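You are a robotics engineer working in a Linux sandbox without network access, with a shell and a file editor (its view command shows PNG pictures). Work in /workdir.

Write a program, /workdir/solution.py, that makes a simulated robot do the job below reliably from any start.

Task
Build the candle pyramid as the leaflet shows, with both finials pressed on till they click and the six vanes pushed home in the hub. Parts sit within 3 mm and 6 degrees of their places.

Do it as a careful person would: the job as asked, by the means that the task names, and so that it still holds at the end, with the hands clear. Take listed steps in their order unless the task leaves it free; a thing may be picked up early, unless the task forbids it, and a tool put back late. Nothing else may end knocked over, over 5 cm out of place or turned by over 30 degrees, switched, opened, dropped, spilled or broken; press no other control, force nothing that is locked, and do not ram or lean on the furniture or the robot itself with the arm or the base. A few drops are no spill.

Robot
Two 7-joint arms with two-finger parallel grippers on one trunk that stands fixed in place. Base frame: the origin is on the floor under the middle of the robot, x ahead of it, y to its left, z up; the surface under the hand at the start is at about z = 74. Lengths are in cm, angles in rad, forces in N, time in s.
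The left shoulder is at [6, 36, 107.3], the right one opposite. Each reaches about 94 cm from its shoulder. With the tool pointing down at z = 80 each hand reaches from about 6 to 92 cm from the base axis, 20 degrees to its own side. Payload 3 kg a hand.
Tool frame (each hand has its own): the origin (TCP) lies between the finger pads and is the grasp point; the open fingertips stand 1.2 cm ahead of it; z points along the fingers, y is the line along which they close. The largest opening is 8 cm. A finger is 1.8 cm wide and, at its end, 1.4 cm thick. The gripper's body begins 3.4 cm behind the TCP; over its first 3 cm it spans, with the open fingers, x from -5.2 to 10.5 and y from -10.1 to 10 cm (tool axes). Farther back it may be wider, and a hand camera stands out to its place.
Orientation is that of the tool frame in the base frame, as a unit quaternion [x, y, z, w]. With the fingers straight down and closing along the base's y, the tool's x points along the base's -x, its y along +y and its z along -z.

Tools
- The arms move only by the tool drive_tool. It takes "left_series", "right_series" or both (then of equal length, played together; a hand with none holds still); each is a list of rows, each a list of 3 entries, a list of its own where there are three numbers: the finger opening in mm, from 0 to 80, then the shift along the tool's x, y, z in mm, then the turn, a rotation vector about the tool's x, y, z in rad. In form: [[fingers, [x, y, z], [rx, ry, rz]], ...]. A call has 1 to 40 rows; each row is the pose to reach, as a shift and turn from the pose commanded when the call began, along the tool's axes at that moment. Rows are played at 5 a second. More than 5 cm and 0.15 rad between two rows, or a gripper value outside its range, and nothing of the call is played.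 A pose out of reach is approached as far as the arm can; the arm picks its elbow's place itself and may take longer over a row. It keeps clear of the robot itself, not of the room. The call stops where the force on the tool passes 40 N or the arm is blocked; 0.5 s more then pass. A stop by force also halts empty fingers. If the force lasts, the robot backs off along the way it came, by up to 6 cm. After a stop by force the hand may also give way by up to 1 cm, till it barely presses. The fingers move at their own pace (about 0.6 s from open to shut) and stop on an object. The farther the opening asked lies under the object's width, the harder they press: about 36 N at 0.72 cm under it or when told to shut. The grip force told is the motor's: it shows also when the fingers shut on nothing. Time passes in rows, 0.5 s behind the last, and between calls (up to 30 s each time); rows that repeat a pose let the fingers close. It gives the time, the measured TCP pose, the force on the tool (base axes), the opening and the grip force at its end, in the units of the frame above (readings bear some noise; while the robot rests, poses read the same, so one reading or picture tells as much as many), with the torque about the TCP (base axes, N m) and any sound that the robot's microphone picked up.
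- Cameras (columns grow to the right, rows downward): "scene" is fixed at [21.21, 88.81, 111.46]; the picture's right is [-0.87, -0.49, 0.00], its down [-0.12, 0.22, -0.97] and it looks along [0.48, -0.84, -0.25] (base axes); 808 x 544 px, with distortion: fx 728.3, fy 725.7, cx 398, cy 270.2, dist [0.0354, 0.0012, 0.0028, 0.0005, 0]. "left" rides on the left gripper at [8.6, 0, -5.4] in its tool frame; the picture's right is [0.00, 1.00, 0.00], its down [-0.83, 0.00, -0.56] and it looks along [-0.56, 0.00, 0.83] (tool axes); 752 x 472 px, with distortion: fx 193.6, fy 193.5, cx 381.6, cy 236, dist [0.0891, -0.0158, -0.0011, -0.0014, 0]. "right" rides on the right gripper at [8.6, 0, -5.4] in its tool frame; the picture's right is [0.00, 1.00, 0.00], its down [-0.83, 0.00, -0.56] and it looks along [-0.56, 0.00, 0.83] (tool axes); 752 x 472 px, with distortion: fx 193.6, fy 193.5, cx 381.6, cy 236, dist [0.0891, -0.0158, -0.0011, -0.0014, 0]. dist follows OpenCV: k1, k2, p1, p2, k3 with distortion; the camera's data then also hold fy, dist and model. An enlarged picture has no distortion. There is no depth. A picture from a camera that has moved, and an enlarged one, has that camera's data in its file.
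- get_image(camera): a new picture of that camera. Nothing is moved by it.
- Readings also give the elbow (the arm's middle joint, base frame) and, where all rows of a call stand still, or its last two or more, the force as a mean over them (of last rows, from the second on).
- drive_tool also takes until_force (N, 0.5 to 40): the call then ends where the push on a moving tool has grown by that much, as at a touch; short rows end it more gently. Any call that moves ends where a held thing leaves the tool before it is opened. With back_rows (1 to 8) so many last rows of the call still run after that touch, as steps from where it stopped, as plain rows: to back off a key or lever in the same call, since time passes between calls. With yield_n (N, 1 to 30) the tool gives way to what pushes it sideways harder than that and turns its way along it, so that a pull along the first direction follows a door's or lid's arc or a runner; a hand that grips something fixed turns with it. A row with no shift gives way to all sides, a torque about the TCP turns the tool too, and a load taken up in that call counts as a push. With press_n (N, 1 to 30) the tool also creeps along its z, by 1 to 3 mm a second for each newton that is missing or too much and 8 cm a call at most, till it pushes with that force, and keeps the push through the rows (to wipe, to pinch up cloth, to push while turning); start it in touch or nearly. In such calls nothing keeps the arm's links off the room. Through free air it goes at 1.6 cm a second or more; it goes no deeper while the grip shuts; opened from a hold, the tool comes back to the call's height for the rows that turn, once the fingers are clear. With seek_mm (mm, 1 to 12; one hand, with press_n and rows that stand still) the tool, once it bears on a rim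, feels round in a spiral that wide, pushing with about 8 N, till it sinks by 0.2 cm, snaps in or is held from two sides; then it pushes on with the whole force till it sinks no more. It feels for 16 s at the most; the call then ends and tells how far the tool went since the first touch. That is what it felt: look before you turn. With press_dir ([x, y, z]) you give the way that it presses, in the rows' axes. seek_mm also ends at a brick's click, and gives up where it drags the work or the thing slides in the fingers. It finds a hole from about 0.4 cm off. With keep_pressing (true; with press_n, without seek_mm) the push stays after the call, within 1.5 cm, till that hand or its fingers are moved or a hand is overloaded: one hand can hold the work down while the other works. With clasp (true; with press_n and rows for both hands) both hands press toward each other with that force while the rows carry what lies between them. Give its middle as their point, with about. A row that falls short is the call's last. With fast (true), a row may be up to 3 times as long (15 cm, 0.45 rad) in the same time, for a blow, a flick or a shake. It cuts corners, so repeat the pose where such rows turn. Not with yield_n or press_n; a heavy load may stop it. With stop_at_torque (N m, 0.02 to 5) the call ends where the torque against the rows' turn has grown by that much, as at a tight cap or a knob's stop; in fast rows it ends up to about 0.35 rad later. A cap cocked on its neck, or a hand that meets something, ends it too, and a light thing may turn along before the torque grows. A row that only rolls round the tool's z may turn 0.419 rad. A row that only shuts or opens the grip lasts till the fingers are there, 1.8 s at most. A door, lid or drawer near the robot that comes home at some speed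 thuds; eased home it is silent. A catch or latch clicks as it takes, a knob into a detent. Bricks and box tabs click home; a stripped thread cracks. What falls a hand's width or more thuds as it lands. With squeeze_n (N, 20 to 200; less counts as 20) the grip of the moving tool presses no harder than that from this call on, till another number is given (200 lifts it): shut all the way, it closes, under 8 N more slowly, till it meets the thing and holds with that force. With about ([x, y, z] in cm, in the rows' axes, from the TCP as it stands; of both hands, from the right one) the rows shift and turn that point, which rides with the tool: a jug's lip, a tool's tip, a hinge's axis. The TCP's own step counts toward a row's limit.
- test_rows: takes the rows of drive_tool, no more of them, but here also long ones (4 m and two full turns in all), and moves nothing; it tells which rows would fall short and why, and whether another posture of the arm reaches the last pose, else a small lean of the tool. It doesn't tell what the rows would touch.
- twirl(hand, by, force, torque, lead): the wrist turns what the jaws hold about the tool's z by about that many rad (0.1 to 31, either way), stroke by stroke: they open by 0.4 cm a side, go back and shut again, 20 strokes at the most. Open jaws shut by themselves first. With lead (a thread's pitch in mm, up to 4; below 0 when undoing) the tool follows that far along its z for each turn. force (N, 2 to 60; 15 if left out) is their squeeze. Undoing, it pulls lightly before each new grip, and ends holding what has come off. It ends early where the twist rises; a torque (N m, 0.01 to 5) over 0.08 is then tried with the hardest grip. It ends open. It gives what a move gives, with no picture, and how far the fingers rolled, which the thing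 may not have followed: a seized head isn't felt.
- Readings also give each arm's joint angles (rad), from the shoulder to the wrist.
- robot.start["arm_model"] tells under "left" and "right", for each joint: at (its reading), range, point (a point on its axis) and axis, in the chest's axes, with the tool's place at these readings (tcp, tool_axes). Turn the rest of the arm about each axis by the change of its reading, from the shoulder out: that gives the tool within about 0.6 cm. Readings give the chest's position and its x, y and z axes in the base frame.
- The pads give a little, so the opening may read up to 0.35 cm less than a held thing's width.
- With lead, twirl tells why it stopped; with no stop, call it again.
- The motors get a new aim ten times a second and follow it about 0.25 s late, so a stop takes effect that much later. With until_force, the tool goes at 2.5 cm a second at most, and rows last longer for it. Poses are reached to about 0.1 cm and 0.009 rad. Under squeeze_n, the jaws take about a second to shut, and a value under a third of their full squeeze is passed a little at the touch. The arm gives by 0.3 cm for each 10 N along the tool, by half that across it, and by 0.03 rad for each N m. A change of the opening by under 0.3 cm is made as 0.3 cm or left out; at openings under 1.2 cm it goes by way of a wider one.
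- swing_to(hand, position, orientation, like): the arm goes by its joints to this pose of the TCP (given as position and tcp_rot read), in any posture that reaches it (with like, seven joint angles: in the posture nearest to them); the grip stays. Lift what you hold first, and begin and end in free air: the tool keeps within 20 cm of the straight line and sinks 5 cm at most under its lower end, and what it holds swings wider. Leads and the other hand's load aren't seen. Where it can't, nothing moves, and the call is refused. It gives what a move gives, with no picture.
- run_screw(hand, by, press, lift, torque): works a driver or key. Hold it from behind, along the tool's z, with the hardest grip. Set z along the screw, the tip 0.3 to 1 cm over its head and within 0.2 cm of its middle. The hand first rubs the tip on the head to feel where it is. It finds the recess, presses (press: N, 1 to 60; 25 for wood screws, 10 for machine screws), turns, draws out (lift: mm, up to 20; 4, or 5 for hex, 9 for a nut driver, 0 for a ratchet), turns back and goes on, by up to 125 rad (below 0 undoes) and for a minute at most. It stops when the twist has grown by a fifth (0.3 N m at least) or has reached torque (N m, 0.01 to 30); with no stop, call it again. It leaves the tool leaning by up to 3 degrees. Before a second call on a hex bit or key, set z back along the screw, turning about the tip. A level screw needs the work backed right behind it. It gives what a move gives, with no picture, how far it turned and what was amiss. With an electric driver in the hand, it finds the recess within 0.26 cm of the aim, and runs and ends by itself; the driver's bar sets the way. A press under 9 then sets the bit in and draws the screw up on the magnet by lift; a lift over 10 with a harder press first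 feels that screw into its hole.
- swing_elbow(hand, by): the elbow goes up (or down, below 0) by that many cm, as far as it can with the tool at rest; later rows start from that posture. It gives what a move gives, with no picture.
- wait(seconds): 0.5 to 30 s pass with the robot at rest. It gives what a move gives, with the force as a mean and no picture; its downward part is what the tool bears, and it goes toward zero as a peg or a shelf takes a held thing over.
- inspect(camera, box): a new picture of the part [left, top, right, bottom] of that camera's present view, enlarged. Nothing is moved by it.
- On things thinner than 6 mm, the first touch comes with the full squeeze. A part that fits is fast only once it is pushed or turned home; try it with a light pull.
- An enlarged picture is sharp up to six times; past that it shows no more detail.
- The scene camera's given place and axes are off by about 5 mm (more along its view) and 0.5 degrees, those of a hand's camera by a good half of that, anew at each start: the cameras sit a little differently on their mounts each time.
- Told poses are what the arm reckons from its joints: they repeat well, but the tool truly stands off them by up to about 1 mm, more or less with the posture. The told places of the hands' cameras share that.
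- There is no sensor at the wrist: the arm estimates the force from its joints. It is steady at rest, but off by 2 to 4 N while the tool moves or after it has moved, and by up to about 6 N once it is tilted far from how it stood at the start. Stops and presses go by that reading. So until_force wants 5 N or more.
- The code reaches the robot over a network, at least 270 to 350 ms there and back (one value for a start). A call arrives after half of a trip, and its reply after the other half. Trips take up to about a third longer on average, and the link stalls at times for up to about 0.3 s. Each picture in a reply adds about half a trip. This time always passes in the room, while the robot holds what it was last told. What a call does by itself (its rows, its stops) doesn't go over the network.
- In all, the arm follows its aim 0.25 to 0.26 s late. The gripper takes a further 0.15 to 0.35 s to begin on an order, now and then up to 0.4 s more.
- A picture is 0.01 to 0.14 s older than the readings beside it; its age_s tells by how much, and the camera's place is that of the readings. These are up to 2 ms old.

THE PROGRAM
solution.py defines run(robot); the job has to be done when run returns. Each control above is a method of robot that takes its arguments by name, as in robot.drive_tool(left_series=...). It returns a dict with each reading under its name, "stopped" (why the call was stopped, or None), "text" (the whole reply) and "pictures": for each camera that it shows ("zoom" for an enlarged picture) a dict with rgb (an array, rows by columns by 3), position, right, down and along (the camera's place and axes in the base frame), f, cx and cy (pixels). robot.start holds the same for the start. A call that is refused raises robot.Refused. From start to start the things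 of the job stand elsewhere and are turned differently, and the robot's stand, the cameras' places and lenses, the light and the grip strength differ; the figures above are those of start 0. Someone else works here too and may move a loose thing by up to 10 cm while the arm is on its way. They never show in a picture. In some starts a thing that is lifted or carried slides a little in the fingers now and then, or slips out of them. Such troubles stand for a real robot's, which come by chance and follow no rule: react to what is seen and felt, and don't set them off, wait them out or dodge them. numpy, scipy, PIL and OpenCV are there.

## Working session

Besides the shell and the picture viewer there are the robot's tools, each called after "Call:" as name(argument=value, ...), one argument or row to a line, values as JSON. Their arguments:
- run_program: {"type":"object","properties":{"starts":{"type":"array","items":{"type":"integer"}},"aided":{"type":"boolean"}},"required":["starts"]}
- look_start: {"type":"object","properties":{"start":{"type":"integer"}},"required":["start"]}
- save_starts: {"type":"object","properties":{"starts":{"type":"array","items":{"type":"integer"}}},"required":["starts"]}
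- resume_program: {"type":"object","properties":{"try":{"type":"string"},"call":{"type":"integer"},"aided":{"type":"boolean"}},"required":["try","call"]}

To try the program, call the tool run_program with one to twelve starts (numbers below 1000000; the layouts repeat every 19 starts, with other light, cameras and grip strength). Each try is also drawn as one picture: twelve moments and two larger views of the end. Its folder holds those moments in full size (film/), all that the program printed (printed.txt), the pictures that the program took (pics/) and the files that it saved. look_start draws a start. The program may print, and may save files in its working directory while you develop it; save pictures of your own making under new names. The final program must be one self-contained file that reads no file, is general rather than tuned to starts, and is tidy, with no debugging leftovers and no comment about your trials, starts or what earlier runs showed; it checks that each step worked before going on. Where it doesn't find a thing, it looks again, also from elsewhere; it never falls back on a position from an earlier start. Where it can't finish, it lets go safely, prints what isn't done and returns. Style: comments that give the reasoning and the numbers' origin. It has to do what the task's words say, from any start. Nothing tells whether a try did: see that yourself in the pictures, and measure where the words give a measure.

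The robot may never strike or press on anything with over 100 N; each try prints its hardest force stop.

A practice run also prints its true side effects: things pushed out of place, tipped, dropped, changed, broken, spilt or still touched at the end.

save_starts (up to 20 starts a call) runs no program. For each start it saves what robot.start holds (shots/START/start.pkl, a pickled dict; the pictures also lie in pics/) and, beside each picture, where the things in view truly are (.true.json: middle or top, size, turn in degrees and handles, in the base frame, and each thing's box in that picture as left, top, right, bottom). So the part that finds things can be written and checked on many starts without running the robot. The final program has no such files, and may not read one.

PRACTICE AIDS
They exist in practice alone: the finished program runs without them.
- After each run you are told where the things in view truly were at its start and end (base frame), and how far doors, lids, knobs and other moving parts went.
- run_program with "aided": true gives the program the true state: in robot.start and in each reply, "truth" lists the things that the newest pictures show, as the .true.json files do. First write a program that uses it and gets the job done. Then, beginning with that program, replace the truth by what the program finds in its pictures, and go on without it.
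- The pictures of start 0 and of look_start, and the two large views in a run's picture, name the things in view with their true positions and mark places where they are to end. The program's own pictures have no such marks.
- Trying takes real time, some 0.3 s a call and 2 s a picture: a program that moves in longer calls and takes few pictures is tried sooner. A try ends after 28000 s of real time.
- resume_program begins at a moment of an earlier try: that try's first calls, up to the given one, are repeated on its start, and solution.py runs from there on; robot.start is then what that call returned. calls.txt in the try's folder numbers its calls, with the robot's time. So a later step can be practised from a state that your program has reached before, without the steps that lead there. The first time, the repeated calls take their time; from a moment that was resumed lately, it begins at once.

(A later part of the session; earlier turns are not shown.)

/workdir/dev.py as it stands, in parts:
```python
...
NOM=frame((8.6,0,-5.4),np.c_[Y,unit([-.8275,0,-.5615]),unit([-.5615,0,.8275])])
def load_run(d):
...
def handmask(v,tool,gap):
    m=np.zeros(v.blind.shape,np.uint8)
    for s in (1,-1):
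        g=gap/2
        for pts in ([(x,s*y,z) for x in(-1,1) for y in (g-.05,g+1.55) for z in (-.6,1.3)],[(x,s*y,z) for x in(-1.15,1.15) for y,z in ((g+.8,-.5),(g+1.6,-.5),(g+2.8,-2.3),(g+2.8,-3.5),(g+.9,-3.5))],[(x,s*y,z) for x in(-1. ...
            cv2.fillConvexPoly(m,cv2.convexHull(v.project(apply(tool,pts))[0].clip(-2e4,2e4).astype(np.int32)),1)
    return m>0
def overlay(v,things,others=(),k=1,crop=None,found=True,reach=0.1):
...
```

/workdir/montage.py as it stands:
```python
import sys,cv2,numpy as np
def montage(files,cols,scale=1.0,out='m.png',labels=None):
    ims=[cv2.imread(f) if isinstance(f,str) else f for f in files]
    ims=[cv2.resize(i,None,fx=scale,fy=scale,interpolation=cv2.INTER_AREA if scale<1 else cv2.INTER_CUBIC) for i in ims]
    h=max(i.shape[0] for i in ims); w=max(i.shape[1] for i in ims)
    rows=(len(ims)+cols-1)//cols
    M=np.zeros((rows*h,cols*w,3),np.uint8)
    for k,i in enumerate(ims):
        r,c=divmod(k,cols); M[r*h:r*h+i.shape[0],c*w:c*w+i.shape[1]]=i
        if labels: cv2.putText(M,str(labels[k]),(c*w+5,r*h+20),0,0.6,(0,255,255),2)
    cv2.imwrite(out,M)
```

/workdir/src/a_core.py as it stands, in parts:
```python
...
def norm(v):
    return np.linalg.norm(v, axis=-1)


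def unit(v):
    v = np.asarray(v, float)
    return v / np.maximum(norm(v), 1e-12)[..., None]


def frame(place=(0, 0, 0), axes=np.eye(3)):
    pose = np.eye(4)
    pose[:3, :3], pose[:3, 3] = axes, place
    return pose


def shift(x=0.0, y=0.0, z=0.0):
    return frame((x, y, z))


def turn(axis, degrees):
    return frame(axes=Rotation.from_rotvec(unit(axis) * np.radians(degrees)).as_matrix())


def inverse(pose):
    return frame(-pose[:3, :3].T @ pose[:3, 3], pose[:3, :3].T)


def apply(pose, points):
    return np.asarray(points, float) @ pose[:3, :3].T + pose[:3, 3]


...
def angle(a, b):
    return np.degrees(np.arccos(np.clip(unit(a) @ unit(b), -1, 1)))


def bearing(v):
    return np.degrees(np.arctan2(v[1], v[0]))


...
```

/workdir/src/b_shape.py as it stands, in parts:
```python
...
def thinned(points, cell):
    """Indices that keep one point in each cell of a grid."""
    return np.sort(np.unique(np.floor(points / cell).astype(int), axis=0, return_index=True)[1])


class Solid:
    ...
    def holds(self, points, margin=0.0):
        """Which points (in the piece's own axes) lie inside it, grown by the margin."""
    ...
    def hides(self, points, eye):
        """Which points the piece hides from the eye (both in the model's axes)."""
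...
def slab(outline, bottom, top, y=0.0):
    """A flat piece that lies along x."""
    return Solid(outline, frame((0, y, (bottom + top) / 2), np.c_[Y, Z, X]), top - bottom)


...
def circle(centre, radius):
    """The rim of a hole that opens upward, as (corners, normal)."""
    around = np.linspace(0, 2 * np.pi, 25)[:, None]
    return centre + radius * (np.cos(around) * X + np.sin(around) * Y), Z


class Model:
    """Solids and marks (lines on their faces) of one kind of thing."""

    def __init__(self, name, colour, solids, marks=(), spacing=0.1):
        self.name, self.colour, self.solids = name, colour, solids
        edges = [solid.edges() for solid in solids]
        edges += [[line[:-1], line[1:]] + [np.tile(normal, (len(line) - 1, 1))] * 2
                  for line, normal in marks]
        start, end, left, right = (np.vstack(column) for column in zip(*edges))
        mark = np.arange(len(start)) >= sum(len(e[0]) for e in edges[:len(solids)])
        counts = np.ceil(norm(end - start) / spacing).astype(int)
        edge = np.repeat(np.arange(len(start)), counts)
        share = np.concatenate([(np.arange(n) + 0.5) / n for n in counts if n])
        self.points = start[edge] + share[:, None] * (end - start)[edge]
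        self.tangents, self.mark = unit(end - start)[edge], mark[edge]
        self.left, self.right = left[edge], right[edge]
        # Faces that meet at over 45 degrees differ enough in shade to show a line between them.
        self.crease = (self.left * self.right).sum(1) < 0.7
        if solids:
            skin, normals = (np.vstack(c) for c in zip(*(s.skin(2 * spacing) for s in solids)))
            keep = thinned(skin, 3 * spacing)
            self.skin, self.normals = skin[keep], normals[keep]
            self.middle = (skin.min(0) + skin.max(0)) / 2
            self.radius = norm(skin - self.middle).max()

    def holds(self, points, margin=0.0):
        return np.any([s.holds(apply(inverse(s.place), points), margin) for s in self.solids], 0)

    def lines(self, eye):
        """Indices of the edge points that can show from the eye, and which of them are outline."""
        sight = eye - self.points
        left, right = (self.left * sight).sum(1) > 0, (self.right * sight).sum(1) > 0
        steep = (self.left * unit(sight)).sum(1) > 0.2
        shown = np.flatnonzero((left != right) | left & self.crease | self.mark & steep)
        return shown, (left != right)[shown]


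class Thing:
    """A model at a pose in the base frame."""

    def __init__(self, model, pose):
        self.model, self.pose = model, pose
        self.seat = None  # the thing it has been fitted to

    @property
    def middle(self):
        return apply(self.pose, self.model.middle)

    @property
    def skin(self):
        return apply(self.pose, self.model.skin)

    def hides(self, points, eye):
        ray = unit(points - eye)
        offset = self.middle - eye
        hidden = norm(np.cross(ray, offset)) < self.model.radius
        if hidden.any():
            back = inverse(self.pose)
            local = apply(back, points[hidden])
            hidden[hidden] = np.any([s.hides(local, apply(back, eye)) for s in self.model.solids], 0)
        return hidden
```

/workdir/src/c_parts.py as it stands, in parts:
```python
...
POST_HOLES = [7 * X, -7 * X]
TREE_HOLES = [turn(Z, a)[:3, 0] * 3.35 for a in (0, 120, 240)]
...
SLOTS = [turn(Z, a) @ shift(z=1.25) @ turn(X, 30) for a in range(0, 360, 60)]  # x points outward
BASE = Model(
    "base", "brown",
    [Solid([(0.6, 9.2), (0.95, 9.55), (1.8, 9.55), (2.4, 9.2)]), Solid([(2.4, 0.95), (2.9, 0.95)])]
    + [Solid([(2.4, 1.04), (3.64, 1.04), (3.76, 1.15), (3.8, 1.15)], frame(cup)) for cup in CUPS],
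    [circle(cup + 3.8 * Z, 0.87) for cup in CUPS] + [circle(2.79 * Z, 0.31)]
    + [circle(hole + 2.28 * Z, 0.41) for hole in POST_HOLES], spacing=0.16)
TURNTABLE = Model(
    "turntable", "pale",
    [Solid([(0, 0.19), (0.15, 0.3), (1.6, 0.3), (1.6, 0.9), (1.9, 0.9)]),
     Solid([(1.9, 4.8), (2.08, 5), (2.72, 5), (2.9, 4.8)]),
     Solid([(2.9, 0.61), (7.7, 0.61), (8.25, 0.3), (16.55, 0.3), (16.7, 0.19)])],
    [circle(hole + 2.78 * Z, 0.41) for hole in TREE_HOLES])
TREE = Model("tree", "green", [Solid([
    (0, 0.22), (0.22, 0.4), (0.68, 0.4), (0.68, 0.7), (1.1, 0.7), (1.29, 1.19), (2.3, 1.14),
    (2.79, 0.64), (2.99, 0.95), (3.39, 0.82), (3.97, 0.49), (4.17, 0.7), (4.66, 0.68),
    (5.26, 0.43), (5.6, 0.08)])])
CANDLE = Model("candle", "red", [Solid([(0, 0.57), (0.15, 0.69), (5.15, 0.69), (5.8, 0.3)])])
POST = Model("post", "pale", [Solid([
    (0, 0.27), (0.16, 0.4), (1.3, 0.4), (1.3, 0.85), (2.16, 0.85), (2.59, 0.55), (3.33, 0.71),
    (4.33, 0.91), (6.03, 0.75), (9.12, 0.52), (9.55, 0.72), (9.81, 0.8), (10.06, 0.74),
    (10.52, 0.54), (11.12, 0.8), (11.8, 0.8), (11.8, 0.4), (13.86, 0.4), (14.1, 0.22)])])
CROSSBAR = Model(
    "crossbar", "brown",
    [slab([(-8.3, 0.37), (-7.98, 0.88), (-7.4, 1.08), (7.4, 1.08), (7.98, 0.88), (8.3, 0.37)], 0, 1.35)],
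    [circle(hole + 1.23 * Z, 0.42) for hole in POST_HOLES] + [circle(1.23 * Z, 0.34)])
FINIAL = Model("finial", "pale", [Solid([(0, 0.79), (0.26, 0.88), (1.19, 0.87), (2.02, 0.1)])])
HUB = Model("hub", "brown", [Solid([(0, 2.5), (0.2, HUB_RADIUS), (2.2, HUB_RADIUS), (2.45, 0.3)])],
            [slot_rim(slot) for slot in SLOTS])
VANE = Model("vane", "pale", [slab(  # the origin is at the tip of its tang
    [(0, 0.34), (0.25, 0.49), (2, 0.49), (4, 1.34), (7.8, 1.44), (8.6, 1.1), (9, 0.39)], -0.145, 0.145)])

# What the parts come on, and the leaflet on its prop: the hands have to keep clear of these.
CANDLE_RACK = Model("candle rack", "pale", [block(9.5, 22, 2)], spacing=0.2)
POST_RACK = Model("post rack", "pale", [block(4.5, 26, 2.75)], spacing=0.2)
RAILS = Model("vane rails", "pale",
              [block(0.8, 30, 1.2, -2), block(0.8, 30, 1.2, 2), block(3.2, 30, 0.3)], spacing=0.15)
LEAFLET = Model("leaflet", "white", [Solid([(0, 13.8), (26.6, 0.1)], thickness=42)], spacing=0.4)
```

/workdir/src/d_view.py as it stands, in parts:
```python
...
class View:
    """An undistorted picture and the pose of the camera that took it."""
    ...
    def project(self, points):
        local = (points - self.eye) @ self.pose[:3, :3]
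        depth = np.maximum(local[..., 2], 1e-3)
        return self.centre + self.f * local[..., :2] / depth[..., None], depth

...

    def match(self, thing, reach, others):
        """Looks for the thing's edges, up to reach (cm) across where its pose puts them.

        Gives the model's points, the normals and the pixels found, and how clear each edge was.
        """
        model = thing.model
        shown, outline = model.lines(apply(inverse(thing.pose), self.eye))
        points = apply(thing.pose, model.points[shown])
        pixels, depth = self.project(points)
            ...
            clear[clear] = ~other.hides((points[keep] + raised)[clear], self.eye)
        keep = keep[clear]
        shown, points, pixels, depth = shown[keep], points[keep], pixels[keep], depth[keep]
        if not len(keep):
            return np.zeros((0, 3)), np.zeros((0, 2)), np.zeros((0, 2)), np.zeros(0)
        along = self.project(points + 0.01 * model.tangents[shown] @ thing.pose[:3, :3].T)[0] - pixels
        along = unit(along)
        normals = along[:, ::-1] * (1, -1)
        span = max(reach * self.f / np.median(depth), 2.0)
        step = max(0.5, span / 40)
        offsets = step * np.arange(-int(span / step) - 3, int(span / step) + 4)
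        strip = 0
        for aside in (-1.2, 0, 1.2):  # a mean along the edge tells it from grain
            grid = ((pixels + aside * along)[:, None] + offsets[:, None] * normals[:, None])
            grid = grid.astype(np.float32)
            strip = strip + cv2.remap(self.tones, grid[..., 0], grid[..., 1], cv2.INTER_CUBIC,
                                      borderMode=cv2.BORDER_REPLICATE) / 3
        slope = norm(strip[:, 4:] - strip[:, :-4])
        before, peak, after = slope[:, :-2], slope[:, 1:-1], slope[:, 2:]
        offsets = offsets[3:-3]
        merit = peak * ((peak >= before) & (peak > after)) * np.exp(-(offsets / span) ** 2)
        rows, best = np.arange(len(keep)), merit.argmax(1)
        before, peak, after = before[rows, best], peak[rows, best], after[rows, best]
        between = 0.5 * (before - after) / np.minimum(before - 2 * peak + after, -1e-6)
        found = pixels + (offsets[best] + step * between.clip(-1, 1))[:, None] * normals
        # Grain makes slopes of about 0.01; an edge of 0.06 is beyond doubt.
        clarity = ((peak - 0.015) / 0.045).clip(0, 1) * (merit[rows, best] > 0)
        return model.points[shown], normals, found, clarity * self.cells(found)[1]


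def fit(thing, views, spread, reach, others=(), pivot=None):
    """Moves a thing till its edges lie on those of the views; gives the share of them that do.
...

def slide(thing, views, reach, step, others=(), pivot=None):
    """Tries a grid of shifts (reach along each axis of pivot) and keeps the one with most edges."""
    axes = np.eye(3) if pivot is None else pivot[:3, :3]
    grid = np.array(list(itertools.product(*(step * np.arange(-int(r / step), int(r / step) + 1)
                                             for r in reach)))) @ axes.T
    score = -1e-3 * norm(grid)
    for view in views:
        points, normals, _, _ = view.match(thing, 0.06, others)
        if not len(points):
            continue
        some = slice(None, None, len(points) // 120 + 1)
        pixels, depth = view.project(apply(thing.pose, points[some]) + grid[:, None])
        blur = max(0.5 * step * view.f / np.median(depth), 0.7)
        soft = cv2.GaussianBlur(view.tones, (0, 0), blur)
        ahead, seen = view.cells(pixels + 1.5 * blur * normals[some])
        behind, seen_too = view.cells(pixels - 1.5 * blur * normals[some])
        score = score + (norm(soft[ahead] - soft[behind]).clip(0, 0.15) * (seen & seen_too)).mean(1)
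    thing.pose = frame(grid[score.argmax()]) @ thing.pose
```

View /workdir/tmp/m.png

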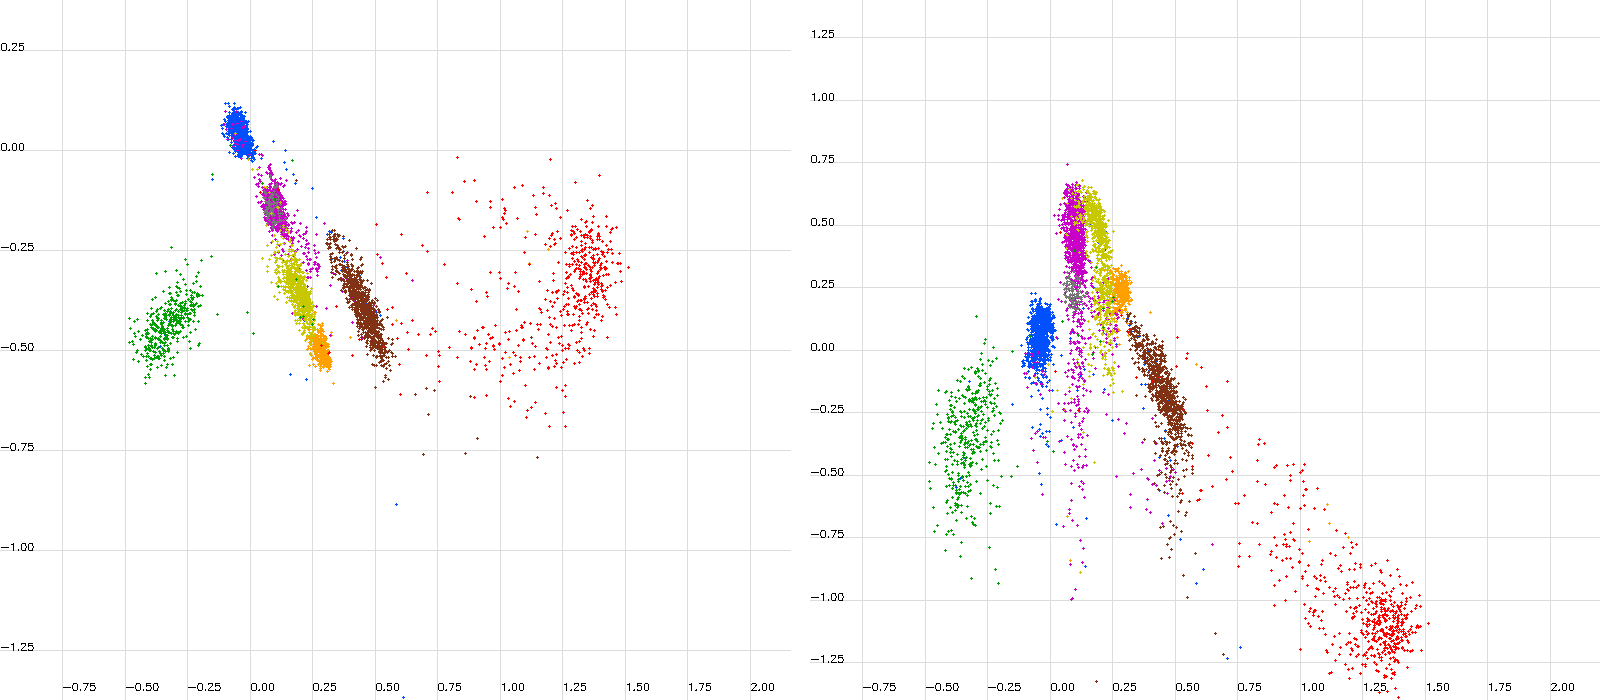

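```bash
cd /workdir && python3 - <<'EOF'
s=open('src/d_view.py').read()
s=s[:s.index('def slide(')]+'''def scan(thing, views, poses, step, others=(), marks=False):
    """Gives a thing the one of these poses, about step (cm) apart, that has most edge under it."""
    model, poses = thing.model, np.array(poses)
    turns = poses[:, :3, :3].transpose(0, 2, 1)
    score = -1e-3 * norm(poses[:, :3, 3] - thing.pose[:3, 3])
    for view in views:
        shown = np.flatnonzero(model.mark) if marks else view.lines(thing, others)
        shown = shown[::len(shown) // 150 + 1]
        if not len(shown):
            continue
        points = model.points[shown] @ turns + poses[:, None, :3, 3]
        pixels, depth = view.project(points)
        normals = view.across(points, model.tangents[shown] @ turns)
        blur = max(0.5 * step * view.f / np.median(depth), 0.7)
        soft = cv2.GaussianBlur(view.tones, (0, 0), min(blur, 20))
        ahead, seen = view.cells(pixels + 1.5 * blur * normals)
        behind, seen_too = view.cells(pixels - 1.5 * blur * normals)
        if marks:
            seen &= (model.left[shown] @ turns * unit(view.eye - points)).sum(-1) > 0.2
        contrast = norm(soft[ahead] - soft[behind]).clip(0, 0.15) - 0.03
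        score = score + (contrast * (seen & seen_too)).mean(1)
    thing.pose = poses[score.argmax()]


def slide(thing, views, reach, step, others=(), pivot=np.eye(4)):
    """Tries a grid of shifts, up to reach along each axis of pivot."""
    grid = itertools.product(*(step * np.arange(-int(r / step), int(r / step) + 1) for r in reach))
    scan(thing, views, [frame(pivot[:3, :3] @ g) @ thing.pose for g in grid], step, others)


def spin(thing, views):
    """Finds how a round thing is turned about its axis, from its holes, cups or slots."""
    model = thing.model
    step = 0.15 / norm(model.points[model.mark, :2]).max()
    turns = np.arange(-model.period / 2, model.period / 2, np.degrees(step))
    scan(thing, views, [thing.pose @ turn(Z, a) for a in turns], 0.15, marks=True)
'''
a=s.index('    def match('); b=s.index('        span = max(')
s=s[:a]+'''    def across(self, points, tangents):
        """Directions in the picture that stand square on these edges."""
        along = self.project(points + 0.01 * tangents)[0] - self.project(points)[0]
        return unit(along)[..., ::-1] * (1, -1)

    def lines(self, thing, others):
        """Indices of those edge points of a thing that nothing hides, a few pixels apart."""
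        model = thing.model
        shown = model.lines(apply(inverse(thing.pose), self.eye))
        pixels, _ = self.project(apply(thing.pose, model.points[shown]))
        seen = self.cells(pixels)[1]
        shown = shown[seen][thinned(pixels[seen], 2.5)]
        shown = shown[::len(shown) // 700 + 1]
        for other in [thing] * bool(model.solids) + [o for o in others if o is not thing]:
            # A mark may lie a little under its face, so it is tested from 0.3 cm above.
            raised = model.points[shown] + 0.3 * model.left[shown] * model.mark[shown, None]
            shown = shown[~other.hides(apply(thing.pose, raised), self.eye)]
        return shown

    def match(self, thing, reach, others):
        """Looks for the thing's edges, up to reach (cm) across where its pose puts them.

        Gives the model's points, the normals and the pixels found, and how clear each edge was.
        """
        model, shown = thing.model, self.lines(thing, others)
        if not len(shown):
            return np.zeros((0, 3)), np.zeros((0, 2)), np.zeros((0, 2)), np.zeros(0)
        points = apply(thing.pose, model.points[shown])
        pixels, depth = self.project(points)
        normals = self.across(points, model.tangents[shown] @ thing.pose[:3, :3].T)
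        along = normals[:, ::-1] * (-1, 1)
'''+s[b:]
s=s.replace("rows, best = np.arange(len(keep))","rows, best = np.arange(len(shown))")
open('src/d_view.py','w').write(s)
s=open('src/b_shape.py').read()
a=s.index('    def lines(self, eye)'); b=s.index('class Thing')
s=s[:a]+'''    def lines(self, eye):
        """Indices of the edge points that can show from the eye: outline, creases and marks."""
        sight = unit(eye - self.points)
        left, right = (self.left * sight).sum(1), (self.right * sight).sum(1)
        return np.flatnonzero((left * right < 0) | (left > 0) & self.crease | (left > 0.2) & self.mark)


'''+s[b:]
s=s.replace('''    def __init__(self, name, colour, solids, marks=(), spacing=0.1):
        self.name, self.colour, self.solids = name, colour, solids
''','''    def __init__(self, name, colour, solids, marks=(), spacing=0.1, period=0):
        self.name, self.colour, self.solids = name, colour, solids
        self.period = period  # it looks the same again after this turn about z; 0: after any
        self.round = not any(solid.thickness for solid in solids)
''')
open('src/b_shape.py','w').write(s)
s=open('src/c_parts.py').read()
s=s.replace("for hole in POST_HOLES], spacing=0.16)","for hole in POST_HOLES], spacing=0.16, period=180)").replace("for hole in TREE_HOLES])","for hole in TREE_HOLES], period=120)")
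s=s.replace("[circle(1.23 * Z, 0.34)])","[circle(1.23 * Z, 0.34)], period=180)").replace("for slot in SLOTS])","for slot in SLOTS], period=60)")
s=s.replace('''VANE = Model("vane", "pale", [slab(  # the origin is at the tip of its tang
    [(0, 0.34), (0.25, 0.49), (2, 0.49), (4, 1.34), (7.8, 1.44), (8.6, 1.1), (9, 0.39)], -0.145, 0.145)])''','''VANE = Model("vane", "pale", [slab(  # the origin is at the tip of its tang
    [(0, 0.34), (0.25, 0.49), (2, 0.49), (4, 1.34), (7.8, 1.44), (8.6, 1.1), (9, 0.39)],
    -0.145, 0.145)], period=360)''')
s=s.replace("2)], spacing=0.2)","2)], spacing=0.2, period=180)").replace("2.75)], spacing=0.2)","2.75)], spacing=0.2, period=180)").replace("0.3)], spacing=0.15)","0.3)],\n              spacing=0.15, period=180)").replace("thickness=42)], spacing=0.4)","thickness=42)], spacing=0.4,\n                period=180)")
s+='''
FIXTURES = [CANDLE_RACK, POST_RACK, RAILS, LEAFLET]
KIT = {BASE: 1, TURNTABLE: 1, POST: 2, VANE: 6, CROSSBAR: 1, HUB: 1, TREE: 3, CANDLE: 4, FINIAL: 2}

# Tilts (about y) in which each part comes to rest, and the heights of what it may stand on:
# the table, the bottom of a rack's hole or the rails.
RESTS = {
    TURNTABLE: [(0, 0), (22, 0), (109, 0)],
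    TREE: [(0, 0), (103, 0), (48, 0)],
    CANDLE: [(0, 0.8), (0, 0), (90, 0)],
    POST: [(0, 1.5), (90, 0)],
    FINIAL: [(0, 0), (90, 0), (133, 0)],
    HUB: [(0, 0), (90, 0), (180, 0)],
    VANE: [(0, 1.2), (0, 0), (14, 0), (-14, 0)],
}


def resting(model, tilt, floor=0.0):
    """The pose of a model at rest at the origin of the table."""
    pose = turn(Y, tilt)
    lowest = 0 if tilt == 0 and model is not VANE else apply(pose, model.points)[:, 2].min()
    return shift(z=TABLE + floor - lowest) @ pose
'''
open('src/c_parts.py','w').write(s)
EOF
cat > src/e_survey.py <<'EOF'


# ---------------------------------------------------------------- finding things in wide pictures

# Colours as (log red/green, log blue/green), less those of the table in the same camera, which
# takes the cast of light and camera away. Each runs along a line from glare to shade.
COLOURS = {
    "table": [(-0.05, 0.06), (0.04, -0.05)],
    "white": [(0.11, -0.14), (0.14, -0.21)],
    "pale": [(0.18, -0.31), (0.33, -0.57)],
    "brown": [(0.37, -0.29), (0.6, -0.58)],
    "green": [(-0.17, -0.32), (-0.42, -0.55)],
    "red": [(0.85, -0.45), (1.45, -0.33)],
}


def chroma(view):
    logs = np.log(cv2.GaussianBlur(view.rgb.astype(np.float32), (0, 0), 0.6) + 6)
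    return logs[..., [0, 2]] - logs[..., [1]]


def table_chroma(views):
    """The table's colour: it fills most of the plane in front of the robot, and is the bluest."""
    plane = np.array(list(itertools.product(range(38, 90), range(-50, 50), [TABLE])), float)
    samples = []
    for view in views:
        index, seen = view.cells(view.project(plane)[0])
        samples.append(chroma(view)[index][seen])
    samples = np.vstack(samples)
    return np.median(samples[samples[:, 1] > np.percentile(samples[:, 1], 40)], 0)


def classify(view, table):
    """For each pixel, the number of the nearest colour."""
    tint, distances = chroma(view) - np.float32(table), []
    for start, end in np.float32(list(COLOURS.values())):
        share = ((tint - start) @ (end - start) / norm(end - start) ** 2).clip(0, 1)
        distances.append(norm(tint - start - share[..., None] * (end - start)))
    return np.argmin(distances, 0).astype(np.uint8)


class Votes:
    """For each colour and each cell of the space over the table, the share of views that show it."""

    CELL = 0.5
    CORNER = np.array([20, -70, TABLE + 0.15])
    SHAPE = (192, 280, 32)

    def __init__(self, views):
        self.views = views
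        self.cells = (np.indices(self.SHAPE).reshape(3, -1).T * self.CELL + self.CORNER).astype(np.float32)
        counts = np.zeros((len(COLOURS), len(self.cells)), np.uint8)
        for view in views:
            index, seen = view.cells(view.project(self.cells)[0])
            counts[view.colours[index][seen], np.flatnonzero(seen)] += 1
        # A cell needs three views to be placed in depth; with fewer, its votes count for less.
        total = np.maximum(counts.sum(0), 3).astype(np.float32)
        self.share = {name: (count / total).reshape(self.SHAPE) for name, count in zip(COLOURS, counts)}
        self.free = np.ones(self.SHAPE, bool)

    def table(self):
        """The near, right, far and left edge of the table."""
        top = self.share["table"][..., 0] > 0.5
        xs, ys = (np.flatnonzero(n > 0.2 * n.max()) for n in (top.sum(1), top.sum(0)))
        edges = np.array([(xs[0], ys[0]), (xs[-1], ys[-1])]) * self.CELL + self.CORNER[:2]
        return edges.ravel()

    def claim(self, thing):
        """Takes the cells of a known thing out of the search."""
        near = np.flatnonzero(norm(self.cells - np.float32(thing.middle)) < thing.model.radius + 1)
        inside = thing.model.holds(apply(inverse(thing.pose), self.cells[near]), 0.35)
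        self.free.ravel()[near[inside]] = False

    def guesses(self, model, rests):
        """(score, pose) of the likeliest places of a model: its colour inside it and not round it."""
        share, found = self.share[model.colour], []
        inward = share * self.free
        for rest in rests:
            inside, outside = (apply(rest, p) - self.CORNER * Z for p in template(model, rest))
            centre = inside[norm(inside - np.median(inside, 0)).argmin()]
            layer = int(np.clip(round(centre[2] / self.CELL), 0, self.SHAPE[2] - 1))
            spots = np.argwhere(inward[..., layer] > 0.55)
            spots = spots[thinned(spots, 1 + int(model.radius / 12))] if len(spots) else spots
            reach = norm((inside - centre)[:, :2]).max()
            upright = abs(rest[2, 2]) > 0.999
            turns = [0] if upright and model.round else np.arange(
                0, model.period if upright else 360, min(np.degrees(0.7 / reach), 20))
            for yaw in turns if len(spots) else ():
                pose = turn(Z, yaw) @ frame(-centre * (1, 1, 0))
                score = self.mean(inward, spots, apply(pose, inside))
                best = np.argsort(-score)[:400]
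                score = score[best] - self.mean(share, spots[best], apply(pose, outside))
                for i in np.argsort(-score)[:12]:
                    place = spots[best[i]] * self.CELL + self.CORNER[:2]
                    found.append((score[i], shift(*place) @ pose @ rest))
        return sorted(found, key=lambda guess: -guess[0])

    def mean(self, share, spots, points):
        cells = np.round(points / self.CELL).astype(int)
        x, y = ((spots[:, [i]] + cells[:, i]).clip(0, self.SHAPE[i] - 1) for i in (0, 1))
        return share[x, y, cells[:, 2].clip(0, self.SHAPE[2] - 1)].mean(1)


def template(model, rest):
    """Points just inside a resting model's own colour, and points 0.8 cm beside it."""
    skin, normals = model.skin, model.normals
    height, rise = apply(rest, skin)[:, 2] - TABLE, normals @ rest[2, :3]
    low = height < Votes.CELL * Votes.SHAPE[2]
    if model is TURNTABLE:
        low &= skin[:, 2] < 8  # the rod above is steel
    inside = (skin - 0.2 * normals)[low & (rise > -0.5)]
    beside = unit(normals - rise[:, None] * rest[2, :3])
    outside = (skin + 0.8 * beside)[low & (abs(rise) < 0.6)]
    outside = outside[~model.holds(outside, 0.5)]
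    return [points[::len(points) // 90 + 1] for points in (inside, outside)]


def agreement(thing, views, others):
    """The share of a thing's visible surface that has its colour in the views."""
    model, right, total = thing.model, 0, 0
    some = slice(None, None, len(model.skin) // 200 + 1)
    points = apply(thing.pose, (model.skin - 0.1 * model.normals)[some])
    normals = model.normals[some] @ thing.pose[:3, :3].T
    for view in views:
        index, seen = view.cells(view.project(points)[0])
        seen &= (normals * unit(view.eye - points)).sum(1) > 0.3
        for other in others:
            if other is not thing:
                seen[seen] = ~other.hides(points[seen], view.eye)
        right += (view.colours[index][seen] == list(COLOURS).index(model.colour)).sum()
        total += seen.sum()
    return right / max(total, 1)


def looseness(thing):
    """How far the pose of a loose thing may differ from the rest that it was taken to have."""
    if abs(thing.pose[2, 2]) > 0.9995 and thing.model not in (TURNTABLE, VANE):
        return 1, 1, 0.03, 0.5, 0.5, 10
    return 1, 1, 0.3, 6, 6, 10


def find(votes, model, count, things, floors=()):
    """Adds to things up to count more of a model; floors are further heights it may lie on."""
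    rests = RESTS.get(model, [(0, 0)])
    rests = rests + [(tilt, floor) for tilt in {t for t, _ in rests} for floor in floors]
    guesses, found = votes.guesses(model, [resting(model, *rest) for rest in rests]), []
    while guesses and len(found) < count and guesses[0][0] > 0.3:
        # Rival guesses at the same spot are told apart by how well their edges fit.
        spot, rivals = apply(guesses[0][1], model.middle), []
        views = [v for v in votes.views if v.cells(v.project(spot)[0])[1]]
        views = sorted(views, key=lambda v: norm(v.eye - spot))[:5]
        tried = []
        for score, pose in guesses:
            if score < guesses[0][0] - 0.12 or len(tried) == 4:
                break
            if norm(apply(pose, model.middle) - spot) < 2.5 and not any(alike(model, pose, p) for p in tried):
                tried.append(pose)
                thing = Thing(model, pose)
                if model.round and model.period:
                    spin(thing, views)
                share = fit(thing, views, looseness(thing), 0.5, things)
                rivals.append((share + score, share, score, thing))
        _, share, score, thing = max(rivals, key=lambda rival: rival[0])
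        thing.merit = round(float(score), 2), round(float(share), 2), round(float(agreement(thing, views, things)), 2)
        if share > 0.35:
            found.append(thing)
            things.append(thing)
            votes.claim(thing)
        guesses = [g for g in guesses if norm(apply(g[1], model.middle) - spot) > min(model.radius, 2.5)]
    return found


def alike(model, a, b):
    """Whether two poses of a model are within reach of the same fit."""
    axis = 2 if model.round else 0
    turned = angle(a[:3, axis], b[:3, axis])
    if not model.round and model.period == 180:
        turned = min(turned, 180 - turned)
    return turned < 15 and abs(a[2, 3] - b[2, 3]) < 0.5
EOF
cat > tmp/sv.py <<'EOF'
import sys; sys.path.insert(0,'/workdir')
from dev import *
def fingers(gap):
    L=[]
    for s in (1,-1):
        for a,b in (((.835,.947,.89),(.835,.947,-.36)),((.835,1.442,.84),(.835,1.442,-.31)),((.835,.15,1.05),(.835,1.1,1.05)),((.7,.803,-.51),(-.75,.803,-.51)),((-.835,.1,-.51),(-.835,.6,-.51)),((.94,1.578,-.66),(.94,2.444,-1.96)),((.94,2.555,-2.26),(.94,2.555,-2.96)),((-.99,.884,-.61),(-.99,1.436,-1.66))):
            L.append((np.array([a,b])+(0,gap/2,0))*(1,s,1))
    L.append(np.array([(1.35,-5,-3.345),(1.35,5,-3.345)]))
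    return Model('f','w',[],[(l,unit([1,0,-.6])) for l in L],spacing=.04)
F8=fingers(7.99)
NAME={'base':BASE,'turntable':TURNTABLE,'tree':TREE,'candle':CANDLE,'post':POST,'crossbar':CROSSBAR,'hub':HUB,'vane':VANE}
def getviews(s):
    d=glob.glob(f'runs/00[78]_start{s}')[0]; sh=[x for x in load_run(d) if x['pic']['f']<300]; views=[]; T={}
    for h in HANDS:
        xs=[x for x in sh if x['hand']==h]; vs=[View(x['pic'],NOM) for x in xs]
        t=Thing(F8,np.eye(4)); slide(t,vs[:3],(.9,.7,.9),.15); fit(t,vs,(.5,.5,.5,.3,.3,.3),.2); M=inverse(t.pose)@NOM; vs=[]
        for x in xs:
            tool=x['told']@inverse(NOM); v=View(x['pic'],tool@M); v.blind=handmask(v,tool,8.); vs.append(v)
        tc=table_chroma(vs)
        for v in vs: v.colours=classify(v,tc)
        views+=vs
    for x in sh[::-1]:
        for t in x['truth']:
            if not any(u['name']==t['name'] and norm(np.subtract(u['centre'],t['centre']))<2.5 for u in T.values()): T[len(T)]=t
    return views,list(T.values())
if __name__=='__main__':
  for s in map(int,sys.argv[1:]):
    views,truth=getviews(s); t0=time.time(); votes=Votes(views); t1=time.time(); things=[]; out=[]
    for m in [BASE]+FIXTURES+[k for k in KIT if k is not BASE]:
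        n=KIT.get(m,1); f=find(votes,m,n,things)
        if len(f)<n: out.append(f'MISSING {m.name} {len(f)}/{n}')
        if f: out.append(f"{m.name[:6]} {np.min([t.merit for t in f],0).round(2).tolist()}")
    for t in truth:
        m=NAME[t['name'].split()[-1]]; c=[u for u in things if u.model is m]
        mid=lambda u: apply(u.pose,m.middle if m is not BASE else 1.9*Z)
        if not c: continue
        u=min(c,key=lambda u:norm(mid(u)-t['centre'])); e=norm(mid(u)-t['centre']); tl=angle(u.pose[:3,2],Z)-t['tilt']
        ye=(bearing(u.pose[:3,0])-t['yaw']+m.period/2)%m.period-m.period/2 if m in(BASE,CROSSBAR,HUB,VANE) else 0
        if e>.25 or abs(tl)>4 or abs(ye)>3: out.append(f"\n   OFF {m.name} {t['centre']} e={e:.2f} tilt {tl:.0f} yaw {ye:.0f} {u.merit}\n")
    print(s,f'{t1-t0:.1f}s {time.time()-t1:.1f}s',votes.table(),' '.join(out))
    print('   ',' '.join(f"{t.model.name[:6]}{t.pose[:2,3].round(1).tolist()}{bearing(t.pose[:3,0]):.0f}" for t in things if t.model in FIXTURES+[FINIAL]))
    if len(sys.argv)==2: montage([overlay(v,things,things,found=False) for v in (views[2],views[7],views[1],views[8])],2,1,'tmp/m.png')
EOF
export OMP_NUM_THREADS=1; time python3 tmp/sv.py 0
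```

```text
0 0.8s 5.7s [ 29.5 -62.  108.5  59. ] base [0.6, 0.79, 0.94] candle [0.71, 0.93, 0.84] post r [0.47, 0.85, 0.96] vane r [0.41, 0.55, 0.99] MISSING leaflet 0/1 turnta [0.47, 0.85, 0.95] post [0.4, 0.86, 1.0] MISSING vane 5/6 vane [0.28, 0.4, 0.45] crossb [0.81, 0.91, 0.93] hub [0.67, 0.94, 0.97] tree [0.59, 0.73, 0.97] candle [0.4, 0.82, 0.96] finial [0.7, 0.73, 0.77] 
   OFF hub [73.5, -24.3, 75.2] e=0.13 tilt 0 yaw -28 (0.67, 0.94, 0.97)
 
   OFF vane [63.3, -23.0, 75.4] e=5.90 tilt 1 yaw -6 (0.28, 0.97, 0.98)
 
   OFF vane [63.6, -27.8, 75.4] e=3.20 tilt 10 yaw 180 (0.29, 0.49, 0.8)

    candle[64.0, 25.5]-180 post r[78.5, 26.0]-0 vane r[64.1, -31.2]0 finial[49.7, -7.4]5 finial[48.5, -42.4]-138
real	0m8.179s
user	0m7.881s
sys	0m0.292s
```

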